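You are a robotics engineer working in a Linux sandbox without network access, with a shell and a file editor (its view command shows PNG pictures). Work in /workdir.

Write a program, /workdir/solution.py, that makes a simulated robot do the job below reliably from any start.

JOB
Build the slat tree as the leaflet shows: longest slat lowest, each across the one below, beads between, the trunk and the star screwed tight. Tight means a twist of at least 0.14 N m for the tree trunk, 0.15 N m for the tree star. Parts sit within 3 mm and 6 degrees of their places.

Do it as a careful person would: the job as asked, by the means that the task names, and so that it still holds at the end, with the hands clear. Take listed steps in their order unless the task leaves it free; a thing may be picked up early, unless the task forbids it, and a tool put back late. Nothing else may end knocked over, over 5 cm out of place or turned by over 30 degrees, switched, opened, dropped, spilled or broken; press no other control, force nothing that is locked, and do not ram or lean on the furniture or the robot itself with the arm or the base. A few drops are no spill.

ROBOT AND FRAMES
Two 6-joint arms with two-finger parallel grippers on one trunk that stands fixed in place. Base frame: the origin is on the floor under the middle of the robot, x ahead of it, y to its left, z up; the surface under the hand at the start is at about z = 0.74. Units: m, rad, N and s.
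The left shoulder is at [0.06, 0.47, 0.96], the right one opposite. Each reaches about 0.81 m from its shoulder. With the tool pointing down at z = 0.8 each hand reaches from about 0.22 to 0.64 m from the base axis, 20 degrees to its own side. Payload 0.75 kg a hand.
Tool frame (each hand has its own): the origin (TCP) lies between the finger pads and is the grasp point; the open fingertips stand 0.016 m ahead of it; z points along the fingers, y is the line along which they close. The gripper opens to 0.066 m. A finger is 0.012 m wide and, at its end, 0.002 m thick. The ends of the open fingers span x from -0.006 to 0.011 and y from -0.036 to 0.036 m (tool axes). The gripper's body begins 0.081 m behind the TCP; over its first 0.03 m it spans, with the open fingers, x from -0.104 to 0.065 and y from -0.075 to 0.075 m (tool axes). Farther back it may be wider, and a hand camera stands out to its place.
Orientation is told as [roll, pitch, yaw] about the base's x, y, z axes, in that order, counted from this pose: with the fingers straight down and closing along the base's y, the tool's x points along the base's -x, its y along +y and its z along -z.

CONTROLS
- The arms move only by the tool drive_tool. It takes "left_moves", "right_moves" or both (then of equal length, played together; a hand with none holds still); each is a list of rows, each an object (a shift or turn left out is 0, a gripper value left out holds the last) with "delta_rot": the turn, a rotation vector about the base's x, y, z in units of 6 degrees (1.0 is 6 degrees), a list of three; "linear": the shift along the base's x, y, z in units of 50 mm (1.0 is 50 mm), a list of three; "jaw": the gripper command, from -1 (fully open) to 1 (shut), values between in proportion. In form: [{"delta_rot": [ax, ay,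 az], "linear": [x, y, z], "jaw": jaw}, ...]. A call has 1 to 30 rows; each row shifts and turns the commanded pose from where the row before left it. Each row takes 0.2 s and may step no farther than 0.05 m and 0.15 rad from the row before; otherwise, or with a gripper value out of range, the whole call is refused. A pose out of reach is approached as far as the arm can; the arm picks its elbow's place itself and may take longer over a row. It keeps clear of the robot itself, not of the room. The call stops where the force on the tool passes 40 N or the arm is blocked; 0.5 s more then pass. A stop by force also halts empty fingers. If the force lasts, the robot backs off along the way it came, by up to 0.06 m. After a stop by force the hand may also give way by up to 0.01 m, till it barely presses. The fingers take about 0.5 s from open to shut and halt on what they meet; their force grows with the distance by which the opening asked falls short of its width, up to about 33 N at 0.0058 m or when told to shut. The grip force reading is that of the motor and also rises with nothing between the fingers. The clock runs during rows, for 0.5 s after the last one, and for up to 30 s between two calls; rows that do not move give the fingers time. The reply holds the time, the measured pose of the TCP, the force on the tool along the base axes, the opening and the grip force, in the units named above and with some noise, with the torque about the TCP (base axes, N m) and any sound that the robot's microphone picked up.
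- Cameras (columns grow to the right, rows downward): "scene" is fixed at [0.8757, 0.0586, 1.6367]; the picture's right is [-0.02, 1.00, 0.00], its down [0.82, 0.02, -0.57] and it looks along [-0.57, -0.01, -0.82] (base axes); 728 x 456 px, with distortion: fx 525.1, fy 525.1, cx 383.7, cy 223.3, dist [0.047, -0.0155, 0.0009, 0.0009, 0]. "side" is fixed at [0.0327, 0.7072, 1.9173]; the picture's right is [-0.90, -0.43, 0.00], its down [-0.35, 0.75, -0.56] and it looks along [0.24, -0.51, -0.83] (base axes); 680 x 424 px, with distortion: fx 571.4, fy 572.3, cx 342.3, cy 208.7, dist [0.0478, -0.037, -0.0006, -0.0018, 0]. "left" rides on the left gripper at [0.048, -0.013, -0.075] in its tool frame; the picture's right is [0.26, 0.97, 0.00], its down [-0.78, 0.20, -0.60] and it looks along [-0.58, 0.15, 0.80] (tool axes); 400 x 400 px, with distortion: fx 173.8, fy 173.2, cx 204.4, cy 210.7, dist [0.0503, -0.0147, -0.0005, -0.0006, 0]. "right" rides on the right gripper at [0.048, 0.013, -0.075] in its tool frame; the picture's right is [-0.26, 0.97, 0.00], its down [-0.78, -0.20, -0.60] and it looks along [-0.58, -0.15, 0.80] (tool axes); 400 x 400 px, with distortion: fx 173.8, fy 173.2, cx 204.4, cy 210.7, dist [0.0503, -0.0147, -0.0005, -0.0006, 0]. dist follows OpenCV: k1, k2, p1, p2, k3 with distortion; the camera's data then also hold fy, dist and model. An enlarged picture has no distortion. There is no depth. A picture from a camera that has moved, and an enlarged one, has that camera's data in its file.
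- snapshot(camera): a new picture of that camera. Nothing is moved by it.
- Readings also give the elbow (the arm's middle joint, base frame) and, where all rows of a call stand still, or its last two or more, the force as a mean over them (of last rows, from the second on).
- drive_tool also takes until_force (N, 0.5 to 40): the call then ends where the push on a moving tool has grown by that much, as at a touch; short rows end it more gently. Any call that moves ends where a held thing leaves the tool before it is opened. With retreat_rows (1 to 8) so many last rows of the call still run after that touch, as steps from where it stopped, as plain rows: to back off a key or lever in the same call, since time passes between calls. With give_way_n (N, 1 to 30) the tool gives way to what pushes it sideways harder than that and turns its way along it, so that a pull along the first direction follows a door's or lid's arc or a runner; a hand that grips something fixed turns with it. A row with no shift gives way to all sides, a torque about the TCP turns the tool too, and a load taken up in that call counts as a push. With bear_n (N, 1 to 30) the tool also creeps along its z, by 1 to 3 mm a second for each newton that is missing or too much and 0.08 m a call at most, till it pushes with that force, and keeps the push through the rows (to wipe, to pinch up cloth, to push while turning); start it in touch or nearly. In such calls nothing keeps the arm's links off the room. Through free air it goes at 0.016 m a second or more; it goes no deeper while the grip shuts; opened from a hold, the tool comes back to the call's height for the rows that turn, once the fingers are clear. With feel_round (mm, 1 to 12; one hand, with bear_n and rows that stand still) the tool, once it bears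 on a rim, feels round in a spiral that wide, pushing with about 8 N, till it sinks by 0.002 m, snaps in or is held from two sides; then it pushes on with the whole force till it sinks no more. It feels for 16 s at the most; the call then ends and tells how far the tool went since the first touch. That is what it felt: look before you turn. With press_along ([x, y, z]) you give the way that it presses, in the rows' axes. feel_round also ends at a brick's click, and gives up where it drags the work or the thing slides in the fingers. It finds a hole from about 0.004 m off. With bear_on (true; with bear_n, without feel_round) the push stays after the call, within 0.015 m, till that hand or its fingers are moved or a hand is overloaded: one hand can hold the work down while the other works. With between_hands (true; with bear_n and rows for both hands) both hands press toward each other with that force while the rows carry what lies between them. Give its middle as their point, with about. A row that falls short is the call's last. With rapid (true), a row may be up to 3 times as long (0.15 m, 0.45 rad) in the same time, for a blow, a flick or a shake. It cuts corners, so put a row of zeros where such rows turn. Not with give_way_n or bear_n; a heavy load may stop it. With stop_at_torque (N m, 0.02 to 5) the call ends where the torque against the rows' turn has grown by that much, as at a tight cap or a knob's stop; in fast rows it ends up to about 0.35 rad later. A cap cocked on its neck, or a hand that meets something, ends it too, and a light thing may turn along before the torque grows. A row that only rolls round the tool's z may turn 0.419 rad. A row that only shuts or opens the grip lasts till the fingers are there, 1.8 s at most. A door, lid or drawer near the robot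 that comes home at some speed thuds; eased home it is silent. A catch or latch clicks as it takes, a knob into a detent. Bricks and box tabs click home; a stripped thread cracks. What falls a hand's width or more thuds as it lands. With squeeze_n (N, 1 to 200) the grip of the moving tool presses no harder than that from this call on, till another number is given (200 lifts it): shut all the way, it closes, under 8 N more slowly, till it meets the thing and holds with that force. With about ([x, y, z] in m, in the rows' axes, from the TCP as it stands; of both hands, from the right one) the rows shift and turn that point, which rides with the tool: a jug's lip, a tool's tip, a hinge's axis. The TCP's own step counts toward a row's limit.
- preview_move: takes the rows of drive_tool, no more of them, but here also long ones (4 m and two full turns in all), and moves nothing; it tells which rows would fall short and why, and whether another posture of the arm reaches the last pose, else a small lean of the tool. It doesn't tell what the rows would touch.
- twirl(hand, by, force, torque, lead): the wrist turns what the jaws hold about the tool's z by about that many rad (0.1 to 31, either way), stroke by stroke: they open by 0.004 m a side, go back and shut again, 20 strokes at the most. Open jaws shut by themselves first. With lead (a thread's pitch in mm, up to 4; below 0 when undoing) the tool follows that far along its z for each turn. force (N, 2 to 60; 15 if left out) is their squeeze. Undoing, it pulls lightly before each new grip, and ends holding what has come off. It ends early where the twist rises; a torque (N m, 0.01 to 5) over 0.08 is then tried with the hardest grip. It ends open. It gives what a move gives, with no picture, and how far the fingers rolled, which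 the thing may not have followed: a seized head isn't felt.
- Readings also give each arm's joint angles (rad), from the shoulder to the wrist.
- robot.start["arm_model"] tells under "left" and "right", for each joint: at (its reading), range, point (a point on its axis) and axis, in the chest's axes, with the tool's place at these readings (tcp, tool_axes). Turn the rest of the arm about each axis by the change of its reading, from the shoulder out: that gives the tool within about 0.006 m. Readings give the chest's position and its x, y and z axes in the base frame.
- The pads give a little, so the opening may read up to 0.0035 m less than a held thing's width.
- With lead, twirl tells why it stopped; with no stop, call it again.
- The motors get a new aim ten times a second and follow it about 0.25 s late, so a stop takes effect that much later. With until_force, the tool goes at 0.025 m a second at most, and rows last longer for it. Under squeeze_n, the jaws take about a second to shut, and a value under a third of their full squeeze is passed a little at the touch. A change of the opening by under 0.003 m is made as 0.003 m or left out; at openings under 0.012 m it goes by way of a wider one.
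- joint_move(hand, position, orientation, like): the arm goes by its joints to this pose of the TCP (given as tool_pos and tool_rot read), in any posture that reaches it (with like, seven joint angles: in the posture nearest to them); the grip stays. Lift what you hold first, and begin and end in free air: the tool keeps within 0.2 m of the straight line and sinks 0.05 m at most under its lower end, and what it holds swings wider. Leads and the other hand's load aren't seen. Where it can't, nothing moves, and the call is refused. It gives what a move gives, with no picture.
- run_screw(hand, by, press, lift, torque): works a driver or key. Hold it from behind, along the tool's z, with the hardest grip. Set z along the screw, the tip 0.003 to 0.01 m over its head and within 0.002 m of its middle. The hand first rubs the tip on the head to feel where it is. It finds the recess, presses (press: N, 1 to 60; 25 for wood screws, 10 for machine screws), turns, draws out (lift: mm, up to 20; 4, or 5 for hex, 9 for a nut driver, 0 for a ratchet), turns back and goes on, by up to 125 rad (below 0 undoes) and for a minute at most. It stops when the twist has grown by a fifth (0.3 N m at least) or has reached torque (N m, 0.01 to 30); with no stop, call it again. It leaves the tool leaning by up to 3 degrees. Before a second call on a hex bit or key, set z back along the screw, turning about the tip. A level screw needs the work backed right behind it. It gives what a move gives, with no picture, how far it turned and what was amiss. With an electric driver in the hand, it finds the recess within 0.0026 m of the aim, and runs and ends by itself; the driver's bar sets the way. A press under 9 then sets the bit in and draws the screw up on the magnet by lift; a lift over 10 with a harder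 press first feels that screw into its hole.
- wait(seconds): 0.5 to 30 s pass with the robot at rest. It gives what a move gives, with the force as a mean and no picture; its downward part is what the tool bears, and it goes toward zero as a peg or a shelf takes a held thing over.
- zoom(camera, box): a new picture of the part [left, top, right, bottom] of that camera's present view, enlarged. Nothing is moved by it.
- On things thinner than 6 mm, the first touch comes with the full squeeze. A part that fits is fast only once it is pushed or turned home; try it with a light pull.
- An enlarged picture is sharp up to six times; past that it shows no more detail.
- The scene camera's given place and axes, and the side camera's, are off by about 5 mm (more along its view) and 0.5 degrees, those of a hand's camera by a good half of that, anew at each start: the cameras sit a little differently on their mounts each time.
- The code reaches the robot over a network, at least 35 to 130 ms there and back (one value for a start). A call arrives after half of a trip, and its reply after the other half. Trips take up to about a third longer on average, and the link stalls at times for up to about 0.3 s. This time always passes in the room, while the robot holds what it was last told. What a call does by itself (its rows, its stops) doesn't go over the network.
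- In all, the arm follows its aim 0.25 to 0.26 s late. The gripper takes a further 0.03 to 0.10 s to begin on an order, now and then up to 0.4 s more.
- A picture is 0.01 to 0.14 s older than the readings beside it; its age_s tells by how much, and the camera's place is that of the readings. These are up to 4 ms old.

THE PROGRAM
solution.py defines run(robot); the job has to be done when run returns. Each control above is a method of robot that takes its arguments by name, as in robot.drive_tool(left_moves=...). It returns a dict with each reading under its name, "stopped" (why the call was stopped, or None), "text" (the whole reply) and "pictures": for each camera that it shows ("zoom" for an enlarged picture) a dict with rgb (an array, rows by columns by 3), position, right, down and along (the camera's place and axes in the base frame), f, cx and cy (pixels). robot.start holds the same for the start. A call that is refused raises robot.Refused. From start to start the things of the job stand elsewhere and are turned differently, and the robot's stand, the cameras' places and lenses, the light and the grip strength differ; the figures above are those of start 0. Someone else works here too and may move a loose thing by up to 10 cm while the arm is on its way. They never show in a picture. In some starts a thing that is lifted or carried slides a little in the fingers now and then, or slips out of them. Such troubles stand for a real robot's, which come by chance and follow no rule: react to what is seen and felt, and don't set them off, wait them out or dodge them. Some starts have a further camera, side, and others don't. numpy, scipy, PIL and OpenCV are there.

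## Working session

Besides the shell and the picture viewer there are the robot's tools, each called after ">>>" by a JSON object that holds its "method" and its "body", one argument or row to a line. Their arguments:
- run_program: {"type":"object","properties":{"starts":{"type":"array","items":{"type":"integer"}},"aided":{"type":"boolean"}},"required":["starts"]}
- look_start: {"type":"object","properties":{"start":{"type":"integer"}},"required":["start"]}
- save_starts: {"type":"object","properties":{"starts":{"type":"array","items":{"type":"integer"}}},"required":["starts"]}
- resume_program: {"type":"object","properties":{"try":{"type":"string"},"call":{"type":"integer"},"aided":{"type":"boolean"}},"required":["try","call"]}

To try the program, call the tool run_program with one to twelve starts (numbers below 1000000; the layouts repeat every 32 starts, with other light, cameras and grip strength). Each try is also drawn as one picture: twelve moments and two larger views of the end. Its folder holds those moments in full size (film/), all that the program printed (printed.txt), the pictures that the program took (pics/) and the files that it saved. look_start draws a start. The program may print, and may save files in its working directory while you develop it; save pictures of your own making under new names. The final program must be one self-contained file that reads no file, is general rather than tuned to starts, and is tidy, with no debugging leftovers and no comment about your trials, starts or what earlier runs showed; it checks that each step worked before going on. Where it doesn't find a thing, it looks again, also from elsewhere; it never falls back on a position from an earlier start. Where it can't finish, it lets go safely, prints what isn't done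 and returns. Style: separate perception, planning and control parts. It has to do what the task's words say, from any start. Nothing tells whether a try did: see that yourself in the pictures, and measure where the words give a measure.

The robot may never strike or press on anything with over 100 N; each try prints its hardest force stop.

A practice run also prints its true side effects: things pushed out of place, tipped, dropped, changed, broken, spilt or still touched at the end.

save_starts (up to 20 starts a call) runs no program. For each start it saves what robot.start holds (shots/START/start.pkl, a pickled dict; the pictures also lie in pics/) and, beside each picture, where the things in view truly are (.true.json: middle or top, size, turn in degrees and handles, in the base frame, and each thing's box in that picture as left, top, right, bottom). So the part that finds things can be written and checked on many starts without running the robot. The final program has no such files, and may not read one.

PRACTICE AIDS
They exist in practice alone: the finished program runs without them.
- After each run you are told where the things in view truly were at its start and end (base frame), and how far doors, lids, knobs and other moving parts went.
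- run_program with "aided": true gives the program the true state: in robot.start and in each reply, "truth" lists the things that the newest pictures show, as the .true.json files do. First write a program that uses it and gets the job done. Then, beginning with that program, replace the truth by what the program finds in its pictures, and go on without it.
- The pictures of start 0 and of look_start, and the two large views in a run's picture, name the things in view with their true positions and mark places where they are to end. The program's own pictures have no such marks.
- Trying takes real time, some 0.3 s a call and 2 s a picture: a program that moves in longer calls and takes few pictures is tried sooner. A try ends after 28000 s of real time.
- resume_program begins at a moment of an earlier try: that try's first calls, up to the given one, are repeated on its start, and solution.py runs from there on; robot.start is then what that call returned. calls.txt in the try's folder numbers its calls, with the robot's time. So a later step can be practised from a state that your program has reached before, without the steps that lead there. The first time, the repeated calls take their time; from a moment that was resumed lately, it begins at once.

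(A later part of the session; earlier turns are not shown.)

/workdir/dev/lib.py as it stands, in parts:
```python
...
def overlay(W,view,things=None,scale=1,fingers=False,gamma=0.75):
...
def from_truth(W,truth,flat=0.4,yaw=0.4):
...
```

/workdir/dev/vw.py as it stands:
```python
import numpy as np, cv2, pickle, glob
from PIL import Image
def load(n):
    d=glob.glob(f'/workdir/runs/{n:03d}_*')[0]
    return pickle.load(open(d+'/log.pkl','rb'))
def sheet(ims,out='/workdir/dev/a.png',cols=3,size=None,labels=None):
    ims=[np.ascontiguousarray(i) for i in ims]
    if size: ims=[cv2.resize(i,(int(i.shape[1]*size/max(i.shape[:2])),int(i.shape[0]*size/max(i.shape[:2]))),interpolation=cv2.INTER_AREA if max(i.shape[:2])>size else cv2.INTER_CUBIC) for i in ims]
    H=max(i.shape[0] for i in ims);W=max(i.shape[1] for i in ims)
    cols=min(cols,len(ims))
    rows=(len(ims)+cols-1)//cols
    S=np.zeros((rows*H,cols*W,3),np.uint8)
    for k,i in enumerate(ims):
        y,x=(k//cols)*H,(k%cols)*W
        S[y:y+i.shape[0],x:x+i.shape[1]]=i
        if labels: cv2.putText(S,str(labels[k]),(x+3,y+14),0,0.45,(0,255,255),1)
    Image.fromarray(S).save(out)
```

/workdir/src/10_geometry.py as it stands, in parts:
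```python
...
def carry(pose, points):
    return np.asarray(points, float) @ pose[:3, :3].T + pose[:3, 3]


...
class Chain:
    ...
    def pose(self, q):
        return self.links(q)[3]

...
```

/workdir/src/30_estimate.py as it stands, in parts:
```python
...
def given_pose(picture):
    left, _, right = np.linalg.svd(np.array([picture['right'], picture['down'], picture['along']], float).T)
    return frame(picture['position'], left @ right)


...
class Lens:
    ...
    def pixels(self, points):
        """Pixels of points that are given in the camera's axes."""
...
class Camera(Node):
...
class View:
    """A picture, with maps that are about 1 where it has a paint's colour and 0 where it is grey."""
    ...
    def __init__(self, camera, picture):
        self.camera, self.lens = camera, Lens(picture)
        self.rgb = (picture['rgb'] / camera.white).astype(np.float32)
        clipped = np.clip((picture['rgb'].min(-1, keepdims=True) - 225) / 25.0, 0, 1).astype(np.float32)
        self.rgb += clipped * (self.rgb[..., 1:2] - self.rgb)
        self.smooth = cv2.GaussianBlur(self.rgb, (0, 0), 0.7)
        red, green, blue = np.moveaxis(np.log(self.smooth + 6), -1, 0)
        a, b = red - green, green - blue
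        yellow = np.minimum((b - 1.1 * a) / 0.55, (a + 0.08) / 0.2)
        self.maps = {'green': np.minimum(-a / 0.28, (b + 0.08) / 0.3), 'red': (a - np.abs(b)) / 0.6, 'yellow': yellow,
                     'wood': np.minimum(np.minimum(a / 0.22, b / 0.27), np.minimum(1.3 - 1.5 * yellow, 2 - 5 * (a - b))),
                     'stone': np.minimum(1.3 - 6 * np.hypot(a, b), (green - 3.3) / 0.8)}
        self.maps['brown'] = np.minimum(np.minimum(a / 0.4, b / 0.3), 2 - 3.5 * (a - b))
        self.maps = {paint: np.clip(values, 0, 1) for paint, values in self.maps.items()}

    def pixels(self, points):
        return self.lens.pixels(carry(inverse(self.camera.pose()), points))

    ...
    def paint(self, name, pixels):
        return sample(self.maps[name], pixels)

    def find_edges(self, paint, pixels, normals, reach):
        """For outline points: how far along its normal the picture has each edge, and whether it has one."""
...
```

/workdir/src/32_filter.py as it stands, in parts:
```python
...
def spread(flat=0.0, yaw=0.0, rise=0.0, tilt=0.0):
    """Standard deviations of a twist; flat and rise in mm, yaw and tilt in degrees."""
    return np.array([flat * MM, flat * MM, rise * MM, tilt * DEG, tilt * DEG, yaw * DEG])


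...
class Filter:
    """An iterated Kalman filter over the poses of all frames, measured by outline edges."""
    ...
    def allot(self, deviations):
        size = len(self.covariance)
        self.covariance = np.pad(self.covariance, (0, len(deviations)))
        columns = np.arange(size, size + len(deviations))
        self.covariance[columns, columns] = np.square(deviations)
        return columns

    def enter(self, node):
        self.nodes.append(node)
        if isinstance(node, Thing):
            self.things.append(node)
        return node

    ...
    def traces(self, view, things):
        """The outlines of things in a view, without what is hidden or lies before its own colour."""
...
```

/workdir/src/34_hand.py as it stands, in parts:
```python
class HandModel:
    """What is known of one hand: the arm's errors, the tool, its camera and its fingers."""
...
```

```bash
cd /workdir/dev; cat > t2.py <<'E'
from lib import *
D=load(6);st=D['start'];W=Filter()
H={n:HandModel(W,n,st) for n in('left','right')};W.hands=list(H.values())
C={n:H[n].camera for n in H}
for n in('scene','side'): C[n]=W.enter(Camera(n,W.allot(spread(5,.5,8,.5)),given_pose(st['pictures'][n]),None,st['pictures'][n]))
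from_truth(W,st['truth'])
v=View(C['scene'],st['pictures']['scene'])
print(v.rgb.dtype,{k:(m.dtype,m.max()) for k,m in v.maps.items()})
tr=W.traces(v,W.things)
for t in tr[:5]:
    px=v.pixels(carry(t.thing.pose(),t.points))
    print(t.thing.kind,t.piece.paint,len(px))
    o,f=v.find_edges(t.piece.paint,px,t.normals,np.full(len(px),8.))
    print(o[:10],f.mean())
    print(v.paint(t.piece.paint,px[0]+t.normals[0]*np.arange(-10,10)[:,None]))
sheet([overlay(W,v,scale=2)])
E
python t2.py
```

```text
float32 {'green': (dtype('float32'), np.float32(0.06788288)), 'red': (dtype('float32'), np.float32(0.14279921)), 'yellow': (dtype('float32'), np.float32(0.04136467)), 'wood': (dtype('float32'), np.float32(0.06145901)), 'stone': (dtype('float32'), np.float32(1.0)), 'brown': (dtype('float32'), np.float32(0.054171085))}
base stone 94
[-5.01 -2.51 -2.52 -2.44 -2.22 -2.38 -2.98 -3.44 -3.52 -3.66] 1.0
[1. 1. 1. 1. 1. 1. 1. 1. 1. 1. 1. 1. 1. 1. 1. 1. 1. 1. 1. 1.]
base yellow 9
[-11.25 -10.25 -10.25 -10.75 -11.25 -11.25 -10.25 -11.25 -11.25] 0.0
[0. 0. 0. 0. 0. 0. 0. 0. 0. 0. 0. 0. 0. 0. 0. 0. 0. 0. 0. 0.]
slat green 135
[-11.25 -11.25 -11.25 -11.25 -11.25 -11.25 -11.25 -11.25 -11.25 -11.25] 0.0
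[-0. -0. -0. -0. -0. -0. -0. -0. -0. -0. -0. -0. -0. -0. -0. -0. -0. -0. -0. -0.]
bead red 20
[-11.25 -11.25 -11.25 -11.25 -11.25 -11.25 -11.25 -11.25 -11.25 -11.25] 0.0
[0. 0. 0. 0. 0. 0. 0. 0. 0. 0. 0. 0. 0. 0. 0. 0. 0. 0. 0. 0.]
slat green 99
[-11.25 -11.25 -11.25 -11.25 -11.25 -11.25 -11.25 -11.25 -11.25 -11.25] 0.0
[-0. -0. -0. -0. -0. -0. -0. -0. -0. -0. -0. -0. -0. -0. -0. -0. -0. -0. -0. -0.]
```

```bash
cd /workdir/dev; sed -i "s/np.clip((picture\['rgb'\].min(-1, keepdims=True) - 225) \/ 25.0, 0, 1)/np.clip((picture['rgb'].min(-1, keepdims=True) - 225.0) \/ 25, 0, 1)/" ../src/30_estimate.py; time python t1.py | cut -c1-200
```

```text
sc start jump 4.1mm 0.42deg play [0. 0. 0.] [0. 0. 0.] ba9 sl8 be9 sl9 be9 sl9 be9 sl9 be9 sl8 be9 sl9 tr8 st8 ho9 0.2s
si start jump 7.2mm 0.47deg play [0. 0. 0.] [0. 0. 0.] ba9 sl9 be9 sl9 be9 sl9 be9 sl9 be9 sl9 be9 sl9 tr7 st8 ho9 0.2s
le start jump 4.2mm 1.77deg play [-0. -0. -0.] [-0. -0. -0.] ba9 sl9 sl9 be9 sl9 sl6 sl9 0.1s
ri start jump 4.3mm 4.74deg play [-0.  0.  0.] [ 0.   -0.   -0.01] ba9 be9 sl9 be9 sl9 be9 be9 sl9 tr0 st5 ho8 0.4s
sc scene jump 0.5mm 0.03deg play [0. 0. 0.] [0. 0. 0.] ba8 sl9 sl9 sl9 sl9 sl9 sl9 tr9 st7 ho9 0.2s
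sc sz jump 0.1mm 0.01deg play [0. 0. 0.] [0. 0. 0.] st1 0.1s
sc sz jump 0.0mm 0.00deg play [0. 0. 0.] [0. 0. 0.] tr5 st2 ho2 0.2s
sc sz jump 0.0mm 0.00deg play [0. 0. 0.] [0. 0. 0.] ba4 0.1s
sc sz jump 0.0mm 0.00deg play [0. 0. 0.] [0. 0. 0.] ba0 0.1s
sc sz jump 0.5mm 0.03deg play [0. 0. 0.] [0. 0. 0.] sl9 sl3 sl2 0.1s
sc sz jump 2.5mm 0.14deg play [0. 0. 0.] [0. 0. 0.] sl9 sl8 sl7 0.1s
le grid jump 3.2mm 0.42deg play [ 0.1  0.  -0.1] [-0.02 -0.04  0.04] ba9 sl6 sl9 sl9 sl6 sl8 0.1s
le grid jump 4.8mm 0.21deg play [-0.1 -0.  -0.2] [-0.    0.    0.01] ba9 sl7 be9 sl9 be9 sl9 be9 sl8 be9 sl9 be9 sl9 st7 ho9 0.2s
le grid jump 2.8mm 0.18deg play [-0.2 -0.2 -0.1] [ 0.    0.03 -0.05] ba9 sl7 sl9 sl8 sl9 sl8 ho9 0.1s
le grid jump 0.6mm 0.07deg play [-0.1  0.2  0.1] [-0.03  0.02  0.01] sl9 sl7 sl7 ho9 0.1s
le grid jump 0.6mm 0.13deg play [ 0.1 -0.1  0.3] [0.05 0.03 0.01] ba9 sl8 sl9 sl9 0.1s
le grid jump 0.6mm 0.27deg play [-0.1  0.1  0. ] [-0.05 -0.06  0.  ] sl8 sl9 sl9 sl9 sl7 0.1s
le grid jump 0.6mm 0.09deg play [ 0.1 -0.2  0.3] [-0.01  0.03  0.05] ba9 sl9 be9 sl9 be9 sl9 be9 sl9 sl9 sl9 tr1 ho9 0.2s
le grid jump 0.6mm 0.20deg play [-0.2 -0.2  0.1] [0.11 0.07 0.02] ba9 sl6 be9 be9 sl9 be9 be9 be9 sl9 tr9 ho9 0.1s
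le grid jump 0.2mm 0.13deg play [-0.2 -0.1  0.1] [-0.01  0.04  0.06] ba9 be9 be9 be9 be9 be9 st8 ho9 0.1s
le grid jump 0.1mm 0.06deg play [0.1 0.1 0. ] [-0.03  0.   -0.03] ba9 sl9 sl8 sl9 sl9 sl9 ho9 0.1s
le near jump 0.9mm 0.13deg play [-0.5  0.1  0.3] [ 0.02  0.06 -0.09] ba8 sl9 be9 be9 sl9 be8 sl9 be9 sl9 be9 sl9 st8 ho9 0.2s
le nearz jump 0.4mm 0.07deg play [-0.5 -0.1  0.4] [-0.03  0.04 -0.09] sl9 0.1s
le nearz jump 0.0mm 0.01deg play [-0.5 -0.1  0.4] [-0.03  0.04 -0.09] sl2 sl6 0.1s
ri grid jump 3.8mm 0.44deg play [-0.  -0.1  0. ] [-0.06 -0.03 -0.05] ba9 be9 be9 be9 be9 be9 tr5 st7 ho9 0.3s
ri grid jump 6.1mm 0.60deg play [-0.1  0.  -0.2] [ 0.02 -0.05 -0.15] ba8 sl8 be9 be9 sl8 sl9 be9 sl7 sl8 tr8 st6 ho9 0.2s
ri grid jump 2.0mm 0.29deg play [-0.2  0.4 -0.1] [-0.01 -0.13  0.06] ba9 sl8 be9 be9 sl9 be9 be9 be9 sl9 ho7 0.1s
ri grid jump 1.2mm 0.24deg play [-0.4  0.2 -0.1] [0.02 0.08 0.11] ba9 sl9 tr8 st2 ho9 0.2s
ri grid jump 0.9mm 0.37deg play [-0.  -0.3  0. ] [ 0.08  0.13 -0.19] ba9 be9 be9 be9 be9 be9 sl9 0.1s
ri grid jump 0.9mm 0.30deg play [-0.1  0.2 -0.1] [-0.03 -0.01 -0.16] ba8 sl8 be9 sl9 be9 be9 sl9 be9 be9 sl9 tr1 ho9 0.2s
ri grid jump 0.4mm 0.24deg play [-0.1  0.2 -0.1] [-0.03 -0.04  0.17] ba9 be9 sl9 be9 sl9 be9 be9 be9 sl9 tr3 st5 ho8 0.4s
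ri grid jump 0.5mm 0.27deg play [-0.1  0.  -0.1] [ 0.15 -0.06  0.09] ba9 sl9 sl9 be9 sl9 sl9 sl9 ho8 0.1s
ri grid jump 0.4mm 0.10deg play [-0.  -0.1 -0.3] [ 0.11 -0.06  0.01] ba9 sl9 sl9 be9 sl9 sl9 sl9 sl9 tr7 st3 ho8 0.2s
ri grid jump 0.4mm 0.17deg play [0.3 0.  0. ] [0.03 0.07 0.12] ba9 sl9 be9 be9 be9 be9 be9 sl9 0.1s
ri near jump 0.4mm 0.07deg play [ 0.2  0.  -0. ] [-0.01 -0.02 -0.05] ba9 be9 be9 be9 be9 tr8 st7 ho9 0.1s
ri nearz jump 0.1mm 0.01deg play [ 0.2  0.  -0. ] [-0.01 -0.03 -0.06] be9 0.1s
ri near jump 0.5mm 0.10deg play [ 0.3 -0.2 -0.1] [0.04 0.01 0.01] tr8 st6 ho9 0.1s
ri nearz jump 0.5mm 0.07deg play [ 0.5 -0.3 -0.3] [ 0.08 -0.02  0.02] tr7 st6 ho9 0.1s
ri near jump 0.6mm 0.30deg play [ 0.2 -0.6  0. ] [ 0.22  0.07 -0.06] sl9 sl9 sl9 tr8 st6 ho9 0.1s
ri nearz jump 0.0mm 0.00deg play [ 0.2 -0.6  0. ] [ 0.22  0.07 -0.06] tr5 0.1s
le grid jump 0.4mm 0.09deg play [ 0.   0.1 -0.2] [0.03 0.02 0.07] ba9 sl9 sl9 sl9 sl6 sl9 0.1s
le grid jump 0.2mm 0.10deg play [-0.   0.2 -0.2] [-0.01 -0.07  0.04] ba9 sl7 sl9 sl9 sl7 sl9 0.1s
le grid jump 0.3mm 0.17deg play [ 0.1 -0.2 -0.2] [ 0.13 -0.    0.01] sl5 sl9 sl9 sl9 0.1s
le grid jump 0.4mm 0.17deg play [-0.2 -0.  -0.1] [ 0.14 -0.09  0.02] sl6 sl9 sl9 sl9 0.1s
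le grid jump 0.3mm 0.05deg play [ 0.2  0.  -0. ] [-0.01 -0.03 -0.02] sl7 sl9 sl9 sl8 sl9 sl9 tr6 st7 ho9 0.1s
le grid jump 1.1mm 0.14deg play [-0.6 -0.2 -0.2] [-0.07  0.07 -0.05] ba9 sl6 be9 sl9 be9 sl9 be9 sl9 be9 sl9 be9 sl9 st8 ho9 0.2s
le grid jump 0.7mm 0.13deg play [ 0.4  0.2 -0.1] [-0.01 -0.09 -0.04] sl9 sl9 sl8 sl6 sl9 0.1s
le grid jump 0.1mm 0.10deg play [-0.1  0.1 -0. ] [-0.01 -0.08 -0.06] ba9 sl7 sl9 sl7 sl9 sl7 0.1s
le grid jump 0.4mm 0.09deg play [ 0.1 -0.2 -0.1] [ 0.01 -0.06 -0.07] ba9 sl9 sl9 be9 sl9 sl9 sl7 tr8 ho8 0.1s
le grid jump 0.3mm 0.11deg play [ 0.2 -0.2  0.1] [-0.04  0.01  0.04] ba9 sl8 be9 sl9 be9 sl9 sl9 be9 sl9 sl9 ho9 0.1s
le grid jump 0.1mm 0.08deg play [ 0.1 -0.1 -0.1] [ 0.03  0.01 -0.06] ba9 sl8 sl9 sl9 sl9 sl9 0.1s
le grid jump 0.2mm 0.10deg play [ 0.1 -0.1  0. ] [ 0.05  0.05 -0.06] ba9 sl5 be9 sl8 be9 sl9 be9 sl8 be9 sl8 be9 sl9 ho9 0.2s
le grid jump 0.4mm 0.04deg play [0.1 0.  0.3] [ 0.02 -0.02  0.02] ba8 sl9 sl9 be9 sl9 sl9 be9 sl9 sl9 ho7 0.2s
le grid jump 0.2mm 0.06deg play [ 0.1  0.  -0. ] [0.03 0.   0.06] ba9 sl9 sl9 sl9 sl6 sl9 0.1s
le grid jump 0.2mm 0.08deg play [-0.2  0.  -0.2] [ 0.04 -0.07  0.03] ba9 sl8 sl9 sl9 sl6 sl8 0.1s
ri grid jump 0.3mm 0.11deg play [ 0.  -0.4 -0. ] [0.08 0.05 0.04] ba9 sl9 be9 be9 be9 be9 be9 tr5 st5 ho9 0.3s
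ri grid jump 0.3mm 0.09deg play [ 0.  -0.2  0.2] [-0.02  0.02 -0.03] ba9 be9 be9 be9 be9 be9 tr5 st6 ho9 0.2s
ri grid jump 0.5mm 0.12deg play [ 0.2  0.2 -0. ] [ 0.08  0.04 -0.05] be9 sl9 be9 be9 sl9 be9 be9 sl9 tr8 ho9 0.2s
ri grid jump 0.4mm 0.10deg play [ 0.3 -0.  -0. ] [ 0.03 -0.04 -0.08] ba8 sl9 be9 be9 sl9 be9 sl9 be9 sl8 sl9 st7 ho9 0.1s
ri grid jump 0.3mm 0.09deg play [-0.  -0.2  0.1] [0.01 0.07 0.01] be9 be9 be9 be9 be9 0.1s
ri grid jump 0.6mm 0.17deg play [ 0.2  0.4 -0.1] [-0.09 -0.06  0.09] ba9 be9 sl9 sl9 be9 sl7 tr8 st8 ho9 0.1s
ri grid jump 0.6mm 0.18deg play [0.2 0.1 0.4] [0.01 0.   0.19] ba9 be9 sl9 be9 sl9 be9 be9 sl9 be9 sl9 tr4 st8 ho9 0.3s
ri grid jump 0.6mm 0.11deg play [-0.1  0.2 -0.3] [ 0.03 -0.04  0.16] ba9 sl9 be9 sl9 be9 sl8 be9 sl9 be9 sl9 sl9 st8 ho9 0.1s
ri grid jump 0.0mm 0.00deg play [-0.   0.1 -0.1] [ 0.01 -0.02  0.06] ba3 be3 sl0 be2 sl3 be3 sl0 be2 sl0 be1 sl1 tr3 ho3 0.3s
ri grid jump 0.3mm 0.11deg play [ 0.   0.3 -0.1] [-0.08 -0.04  0.05] ba9 be9 sl9 be9 be9 sl9 be9 be9 sl9 tr2 st4 ho8 0.4s
left [-0.61 -0.44  0.77  1.62 -1.59 -1.17  0.26  0.07 -0.08] [-1.84  0.66 -0.59] mount [-1.72  3.14  0.55] [-0.04 -0.05  0.  ]
  sd [0.07 0.14 0.14 0.04 0.08 0.4  0.16 0.21 0.15] [0.38 0.34 0.43]
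right [ 0.75  0.02 -0.23 -0.94 -1.12 -3.89  0.23 -0.38  0.11] [-3.49 -0.82 -0.54] mount [1.17 1.42 2.51] [-0.11  0.01 -0.05]
  sd [0.06 0.15 0.15 0.05 0.08 0.4  0.17 0.23 0.12] [0.4  0.34 0.43]
real	0m11.858s
user	0m21.940s
sys	0m0.108s
```

View /workdir/dev/a.png

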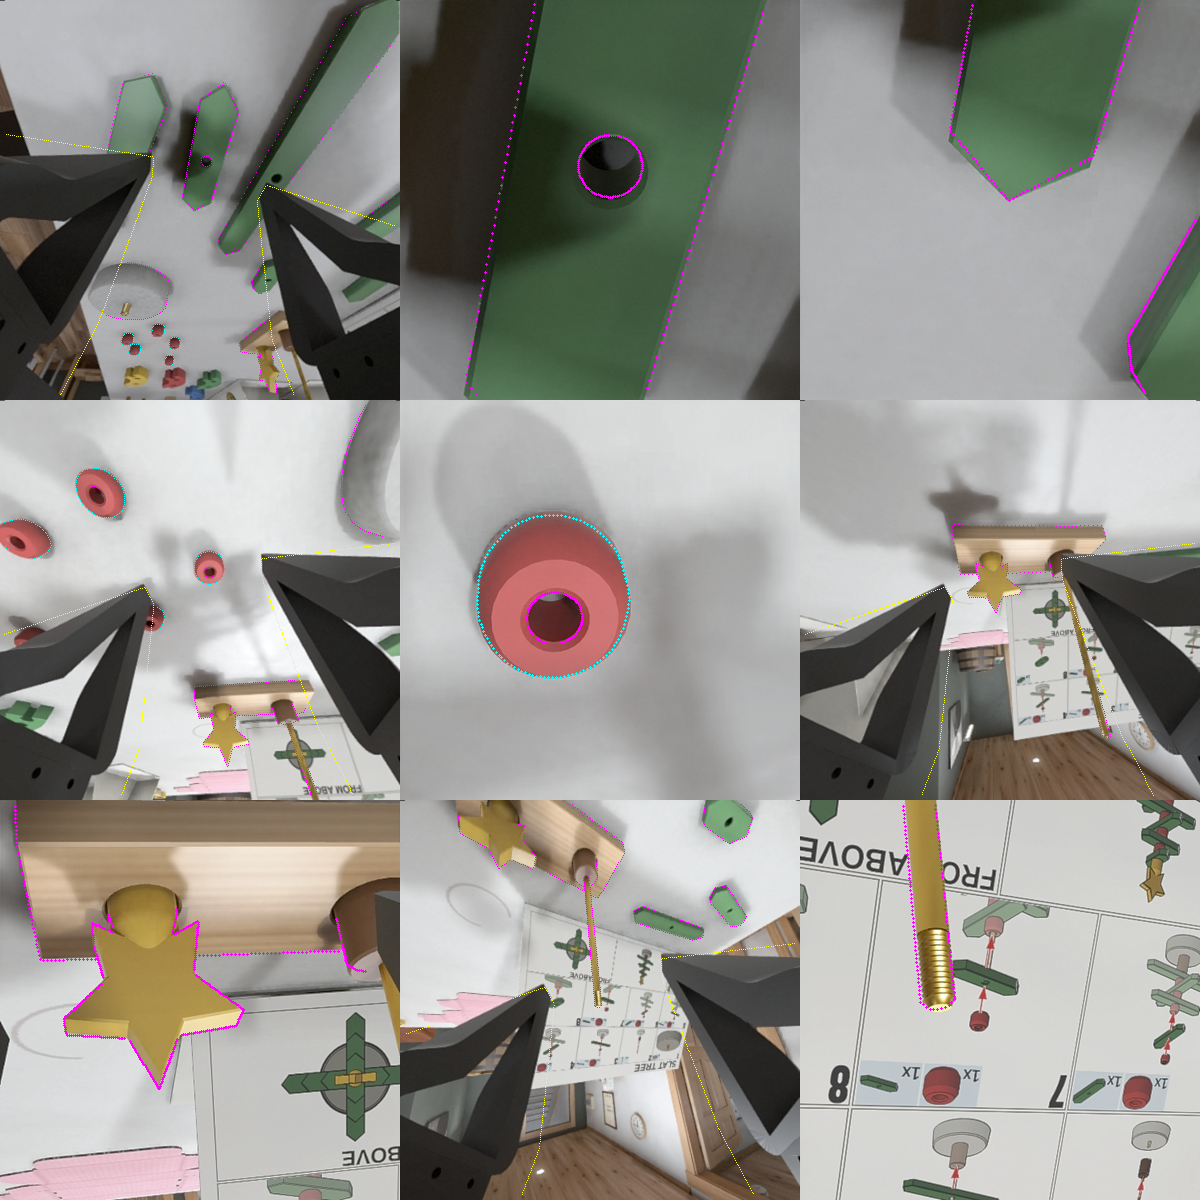

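View /workdir/dev/b.png

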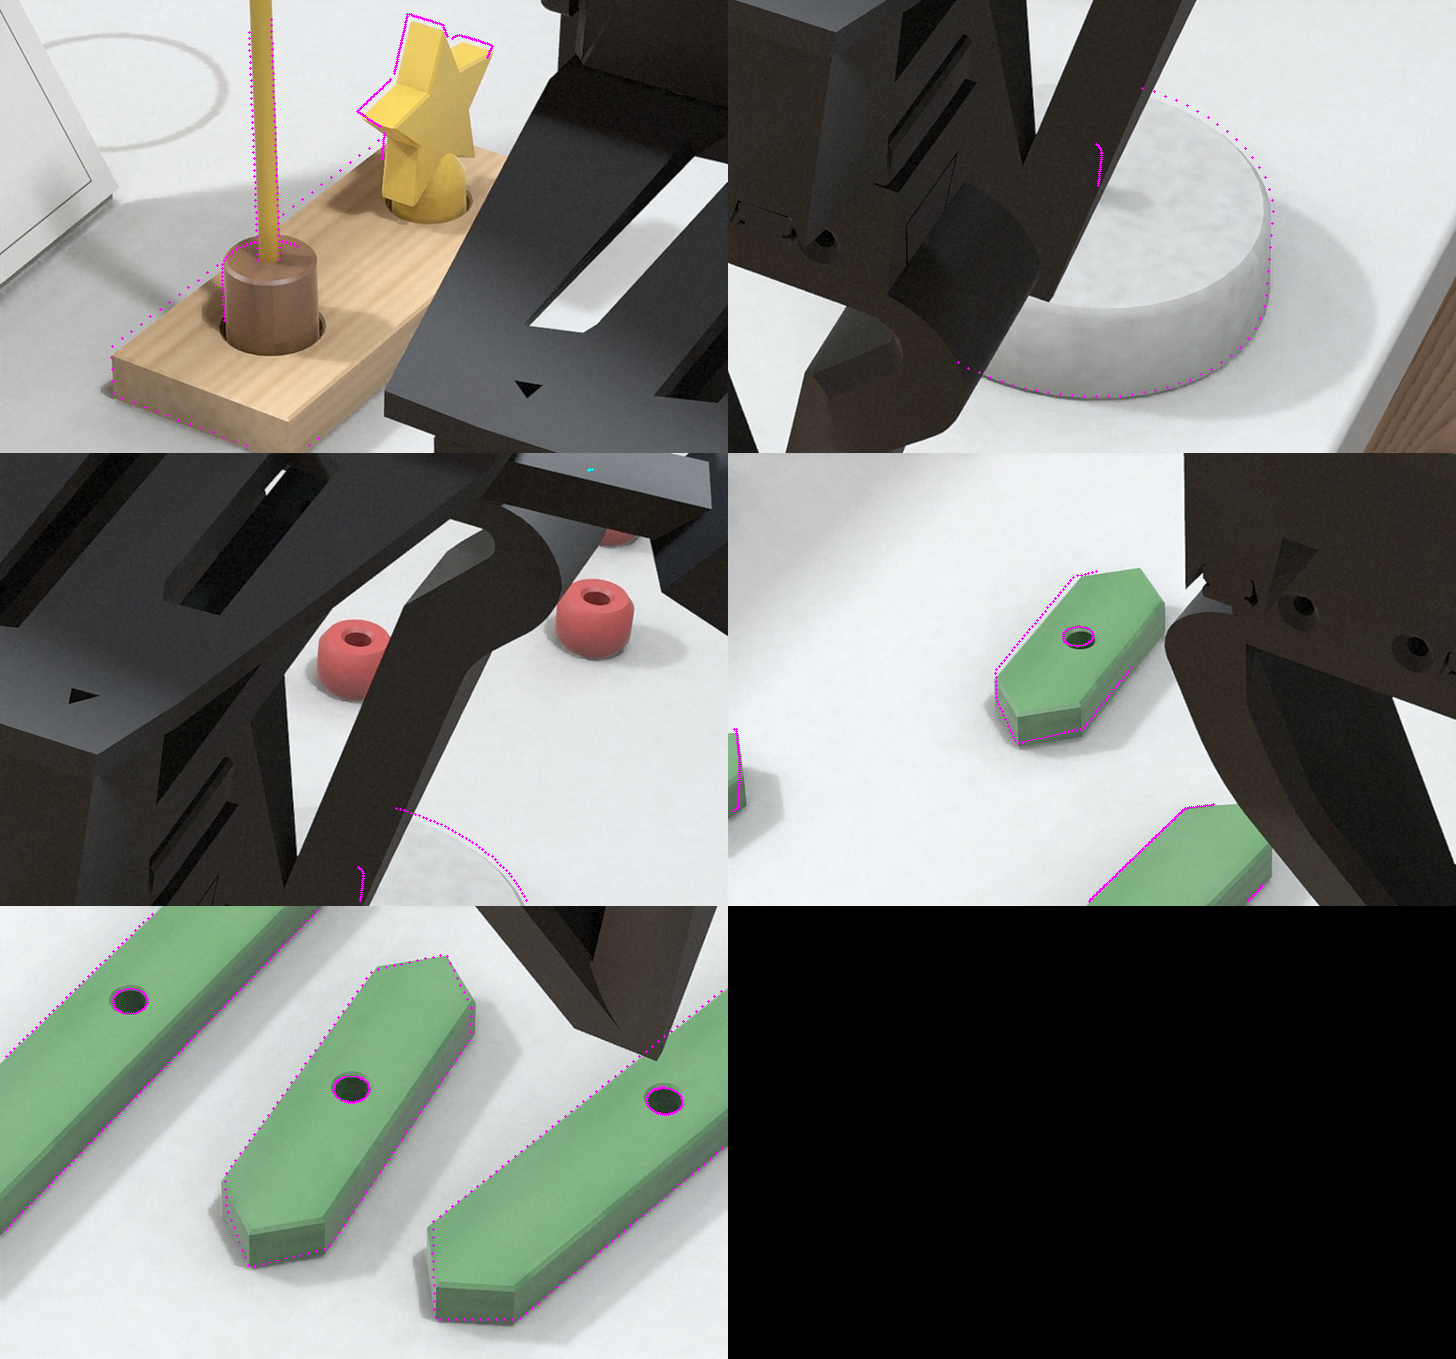

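```bash
cd /workdir/dev; cat base0.py; cat > lay.py <<'E'
import json,glob,numpy as np
def truth(s):
    T={}
    for f in sorted(glob.glob(f'/workdir/shots/{s}/pics/*.true.json')):
        d=json.load(open(f))
        d=d['things'] if isinstance(d,dict) else d
        for t in d:
            T[(t['name'],tuple(t.get('centre',t.get('top',[0]))))]=t
    return list(T.values())
if __name__=='__main__':
  for s in range(32):
    T=truth(s);g=lambda n:[t['centre'] for t in T if t['name']==n]
    b=g('cast stone base')[0];tr=g('tree trunk')[0];st=g('tree star')[0]
    dR=lambda p:np.hypot(p[0]-.06,p[1]+.47);dL=lambda p:np.hypot(p[0]-.06,p[1]-.47)
    print(s,'base',b[:2],'R%.2f L%.2f'%(dR(b),dL(b)),'trunk',tr[:2],'%.2f'%dR(tr),'star %.2f'%dR(st),'slat %.2f'%max(map(dL,g('tree slat'))),'bead %.2f'%max(map(dR,g('barrel bead'))))
E
python lay.py; head -c 900 ../shots/0/pics/000_scene.true.json
```

```text
import numpy as np, time, pickle, cv2
from scipy.spatial.transform import Rotation as Rot
R0=np.diag([-1.,1,-1])
def rv(v): return Rot.from_rotvec(v).as_matrix()
def lg(R): return Rot.from_matrix(R).as_rotvec()
def rpy(a): return Rot.from_euler('xyz',a).as_matrix()@R0
LOG=[]
class Arm:
    def __init__(s,robot,h):
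        s.robot=robot;s.h=h;s.take(robot.start);s.cp=s.p.copy();s.cR=s.R.copy()
    def take(s,r):
        h=s.h
        s.r=r;s.p=np.array(r[h+'_tool_pos']);s.R=rpy(r[h+'_tool_rot']);s.q=np.array(r[h+'_joint angles']);s.F=np.array(r[h+'_contact_force']);s.T=np.array(r[h+'_ft_torque']);s.gap=r[h+'_finger_gap']
    def rows(s,rows,**k):
        r=s.robot.drive_tool(**{s.h+'_moves':rows},**k);s.take(r)
        LOG.append(dict(kind='move',h=s.h,cp=s.cp.copy(),cR=s.cR.copy(),r={a:b for a,b in r.items() if a!='pictures'}))
        return r
    def go(s,p,R=None,step=0.03,jaw=None,rest=1,**k):
        p=np.array(p,float);R=s.cR if R is None else R
        d=p-s.cp;w=lg(R@s.cR.T)
        n=max(1,int(np.ceil(max(np.linalg.norm(d)/step,np.linalg.norm(w)/0.14))))
        rows=[dict(linear=list(map(float,d/n/0.05)),delta_rot=list(map(float,w/n/np.radians(6)))) for i in range(n)]+[dict(linear=[0,0,0]) for i in range(rest)]
        if jaw is not None: rows[0]['jaw']=jaw
        s.cp=p;s.cR=R
        for i in range(0,len(rows),30): r=s.rows(rows[i:i+30],**k)
        return r
    def pic(s,tag,box=None,cam=None):
        cam=cam or s.h
        if box is None: r=s.robot.snapshot(camera=cam);p=r['pictures'][cam]
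        else: r=s.robot.zoom(camera=cam,box=[float(b) for b in box]);p=r['pictures']['zoom']
        LOG.append(dict(kind='pic',tag=tag,h=s.h,cam=cam,pic=p,p=s.p,R=s.R,q=s.q,F=s.F,T=s.T,truth=r.get('truth')))
        return p
def save(robot):
    pickle.dump(dict(start=robot.start,log=LOG),open('log.pkl','wb'))
def Rz(a): return rv([0,0,np.radians(a)])
def Ry(a): return rv([0,np.radians(a),0])
def Rx(a): return rv([np.radians(a),0,0])
0 base [0.321, 0.051] R0.58 L0.49 trunk [0.513, -0.091] 0.59 star 0.53 slat 0.58 bead 0.65
1 base [0.48, -0.001] R0.63 L0.63 trunk [0.501, -0.162] 0.54 star 0.50 slat 0.52 bead 0.51
2 base [0.414, -0.03] R0.56 L0.61 trunk [0.446, -0.194] 0.47 star 0.46 slat 0.53 bead 0.42
3 base [0.437, 0.06] R0.65 L0.56 trunk [0.556, -0.157] 0.59 star 0.55 slat 0.63 bead 0.58
4 base [0.308, -0.024] R0.51 L0.55 trunk [0.519, -0.098] 0.59 star 0.57 slat 0.55 bead 0.56
5 base [0.391, 0.109] R0.67 L0.49 trunk [0.493, -0.06] 0.60 star 0.53 slat 0.48 bead 0.56
6 base [0.409, 0.044] R0.62 L0.55 trunk [0.442, -0.125] 0.51 star 0.47 slat 0.51 bead 0.54
7 base [0.439, 0.083] R0.67 L0.54 trunk [0.61, -0.128] 0.65 star 0.58 slat 0.64 bead 0.72
8 base [0.399, -0.002] R0.58 L0.58 trunk [0.52, -0.07] 0.61 star 0.57 slat 0.59 bead 0.49
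9 base [0.493, 0.083] R0.70 L0.58 trunk [0.549, -0.064] 0.64 star 0.59 slat 0.56 bead 0.57
10 base [0.564, 0.093] R0.76 L0.63 trunk [0.545, -0.049] 0.64 star 0.61 slat 0.60 bead 0.59
11 base [0.392, -0.035] R0.55 L0.60 trunk [0.513, -0.197] 0.53 star 0.48 slat 0.60 bead 0.48
12 base [0.401, 0.001] R0.58 L0.58 trunk [0.555, -0.165] 0.58 star 0.59 slat 0.64 bead 0.59
13 base [0.474, 0.051] R0.67 L0.59 trunk [0.553, -0.073] 0.63 star 0.58 slat 0.61 bead 0.57
14 base [0.429, -0.038] R0.57 L0.63 trunk [0.455, -0.242] 0.46 star 0.42 slat 0.56 bead 0.42
15 base [0.59, 0.116] R0.79 L0.64 trunk [0.54, -0.126] 0.59 star 0.54 slat 0.62 bead 0.71
16 base [0.477, 0.081] R0.69 L0.57 trunk [0.528, -0.069] 0.62 star 0.55 slat 0.56 bead 0.55
17 base [0.456, -0.017] R0.60 L0.63 trunk [0.449, -0.193] 0.48 star 0.45 slat 0.58 bead 0.49
18 base [0.388, 0.093] R0.65 L0.50 trunk [0.497, -0.034] 0.62 star 0.59 slat 0.56 bead 0.53
19 base [0.357, -0.018] R0.54 L0.57 trunk [0.54, -0.215] 0.54 star 0.49 slat 0.60 bead 0.49
20 base [0.478, -0.031] R0.61 L0.65 trunk [0.499, -0.169] 0.53 star 0.53 slat 0.59 bead 0.49
21 base [0.417, -0.035] R0.56 L0.62 trunk [0.442, -0.221] 0.46 star 0.46 slat 0.58 bead 0.50
22 base [0.377, 0.056] R0.61 L0.52 trunk [0.517, -0.121] 0.58 star 0.50 slat 0.54 bead 0.48
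23 base [0.487, 0.0] R0.64 L0.64 trunk [0.561, -0.13] 0.61 star 0.56 slat 0.51 bead 0.56
24 base [0.479, 0.035] R0.66 L0.60 trunk [0.608, -0.062] 0.68 star 0.63 slat 0.61 bead 0.56
25 base [0.357, 0.017] R0.57 L0.54 trunk [0.61, -0.041] 0.70 star 0.65 slat 0.67 bead 0.50
26 base [0.373, 0.022] R0.58 L0.55 trunk [0.578, -0.035] 0.68 star 0.64 slat 0.65 bead 0.58
27 base [0.352, 0.049] R0.60 L0.51 trunk [0.618, -0.068] 0.69 star 0.62 slat 0.63 bead 0.65
28 base [0.399, -0.025] R0.56 L0.60 trunk [0.495, -0.207] 0.51 star 0.47 slat 0.66 bead 0.48
29 base [0.438, 0.048] R0.64 L0.57 trunk [0.539, -0.089] 0.61 star 0.60 slat 0.64 bead 0.56
30 base [0.373, -0.107] R0.48 L0.66 trunk [0.483, -0.267] 0.47 star 0.44 slat 0.62 bead 0.53
31 base [0.565, 0.026] R0.71 L0.67 trunk [0.642, -0.115] 0.68 star 0.64 slat 0.68 bead 0.61
{"time_s": 0.0, "things": [{"name": "cast stone base", "centre": [0.321, 0.051, 0.758], "size": [0.094, 0.094, 0.037], "yaw": -18.0, "tilt": 0, "foot_top_z": [0.74, 0.777], "box": [362, 227, 409, 272]}, {"name": "tree slat", "centre": [0.409, 0.259, 0.745], "size": [0.19, 0.024, 0.011], "yaw": -92.0, "tilt": 0, "foot_top_z": [0.74, 0.751], "box": [444, 283, 546, 303]}, {"name": "barrel bead", "centre": [0.447, 0.049, 0.747], "size": [0.021, 0.021, 0.015], "yaw": 112.0, "tilt": 0, "foot_top_z": [0.74, 0.755], "box": [377, 302, 388, 314]}, {"name": "tree slat", "centre": [0.596, 0.254, 0.745], "size": [0.165, 0.024, 0.011], "yaw": -97.0, "tilt": 0, "foot_top_z": [0.74, 0.751], "box": [452, 378, 553, 408]}, {"name": "barrel bead", "centre": [0.337, -0.078, 0.747], "size": [0.021, 0.021, 0.015], "yaw": 45.0, "tilt": 0, "foot_top_z": [0.74, 0.755], "box": [315, 250, 325, 261]}, {"name": "tree
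```

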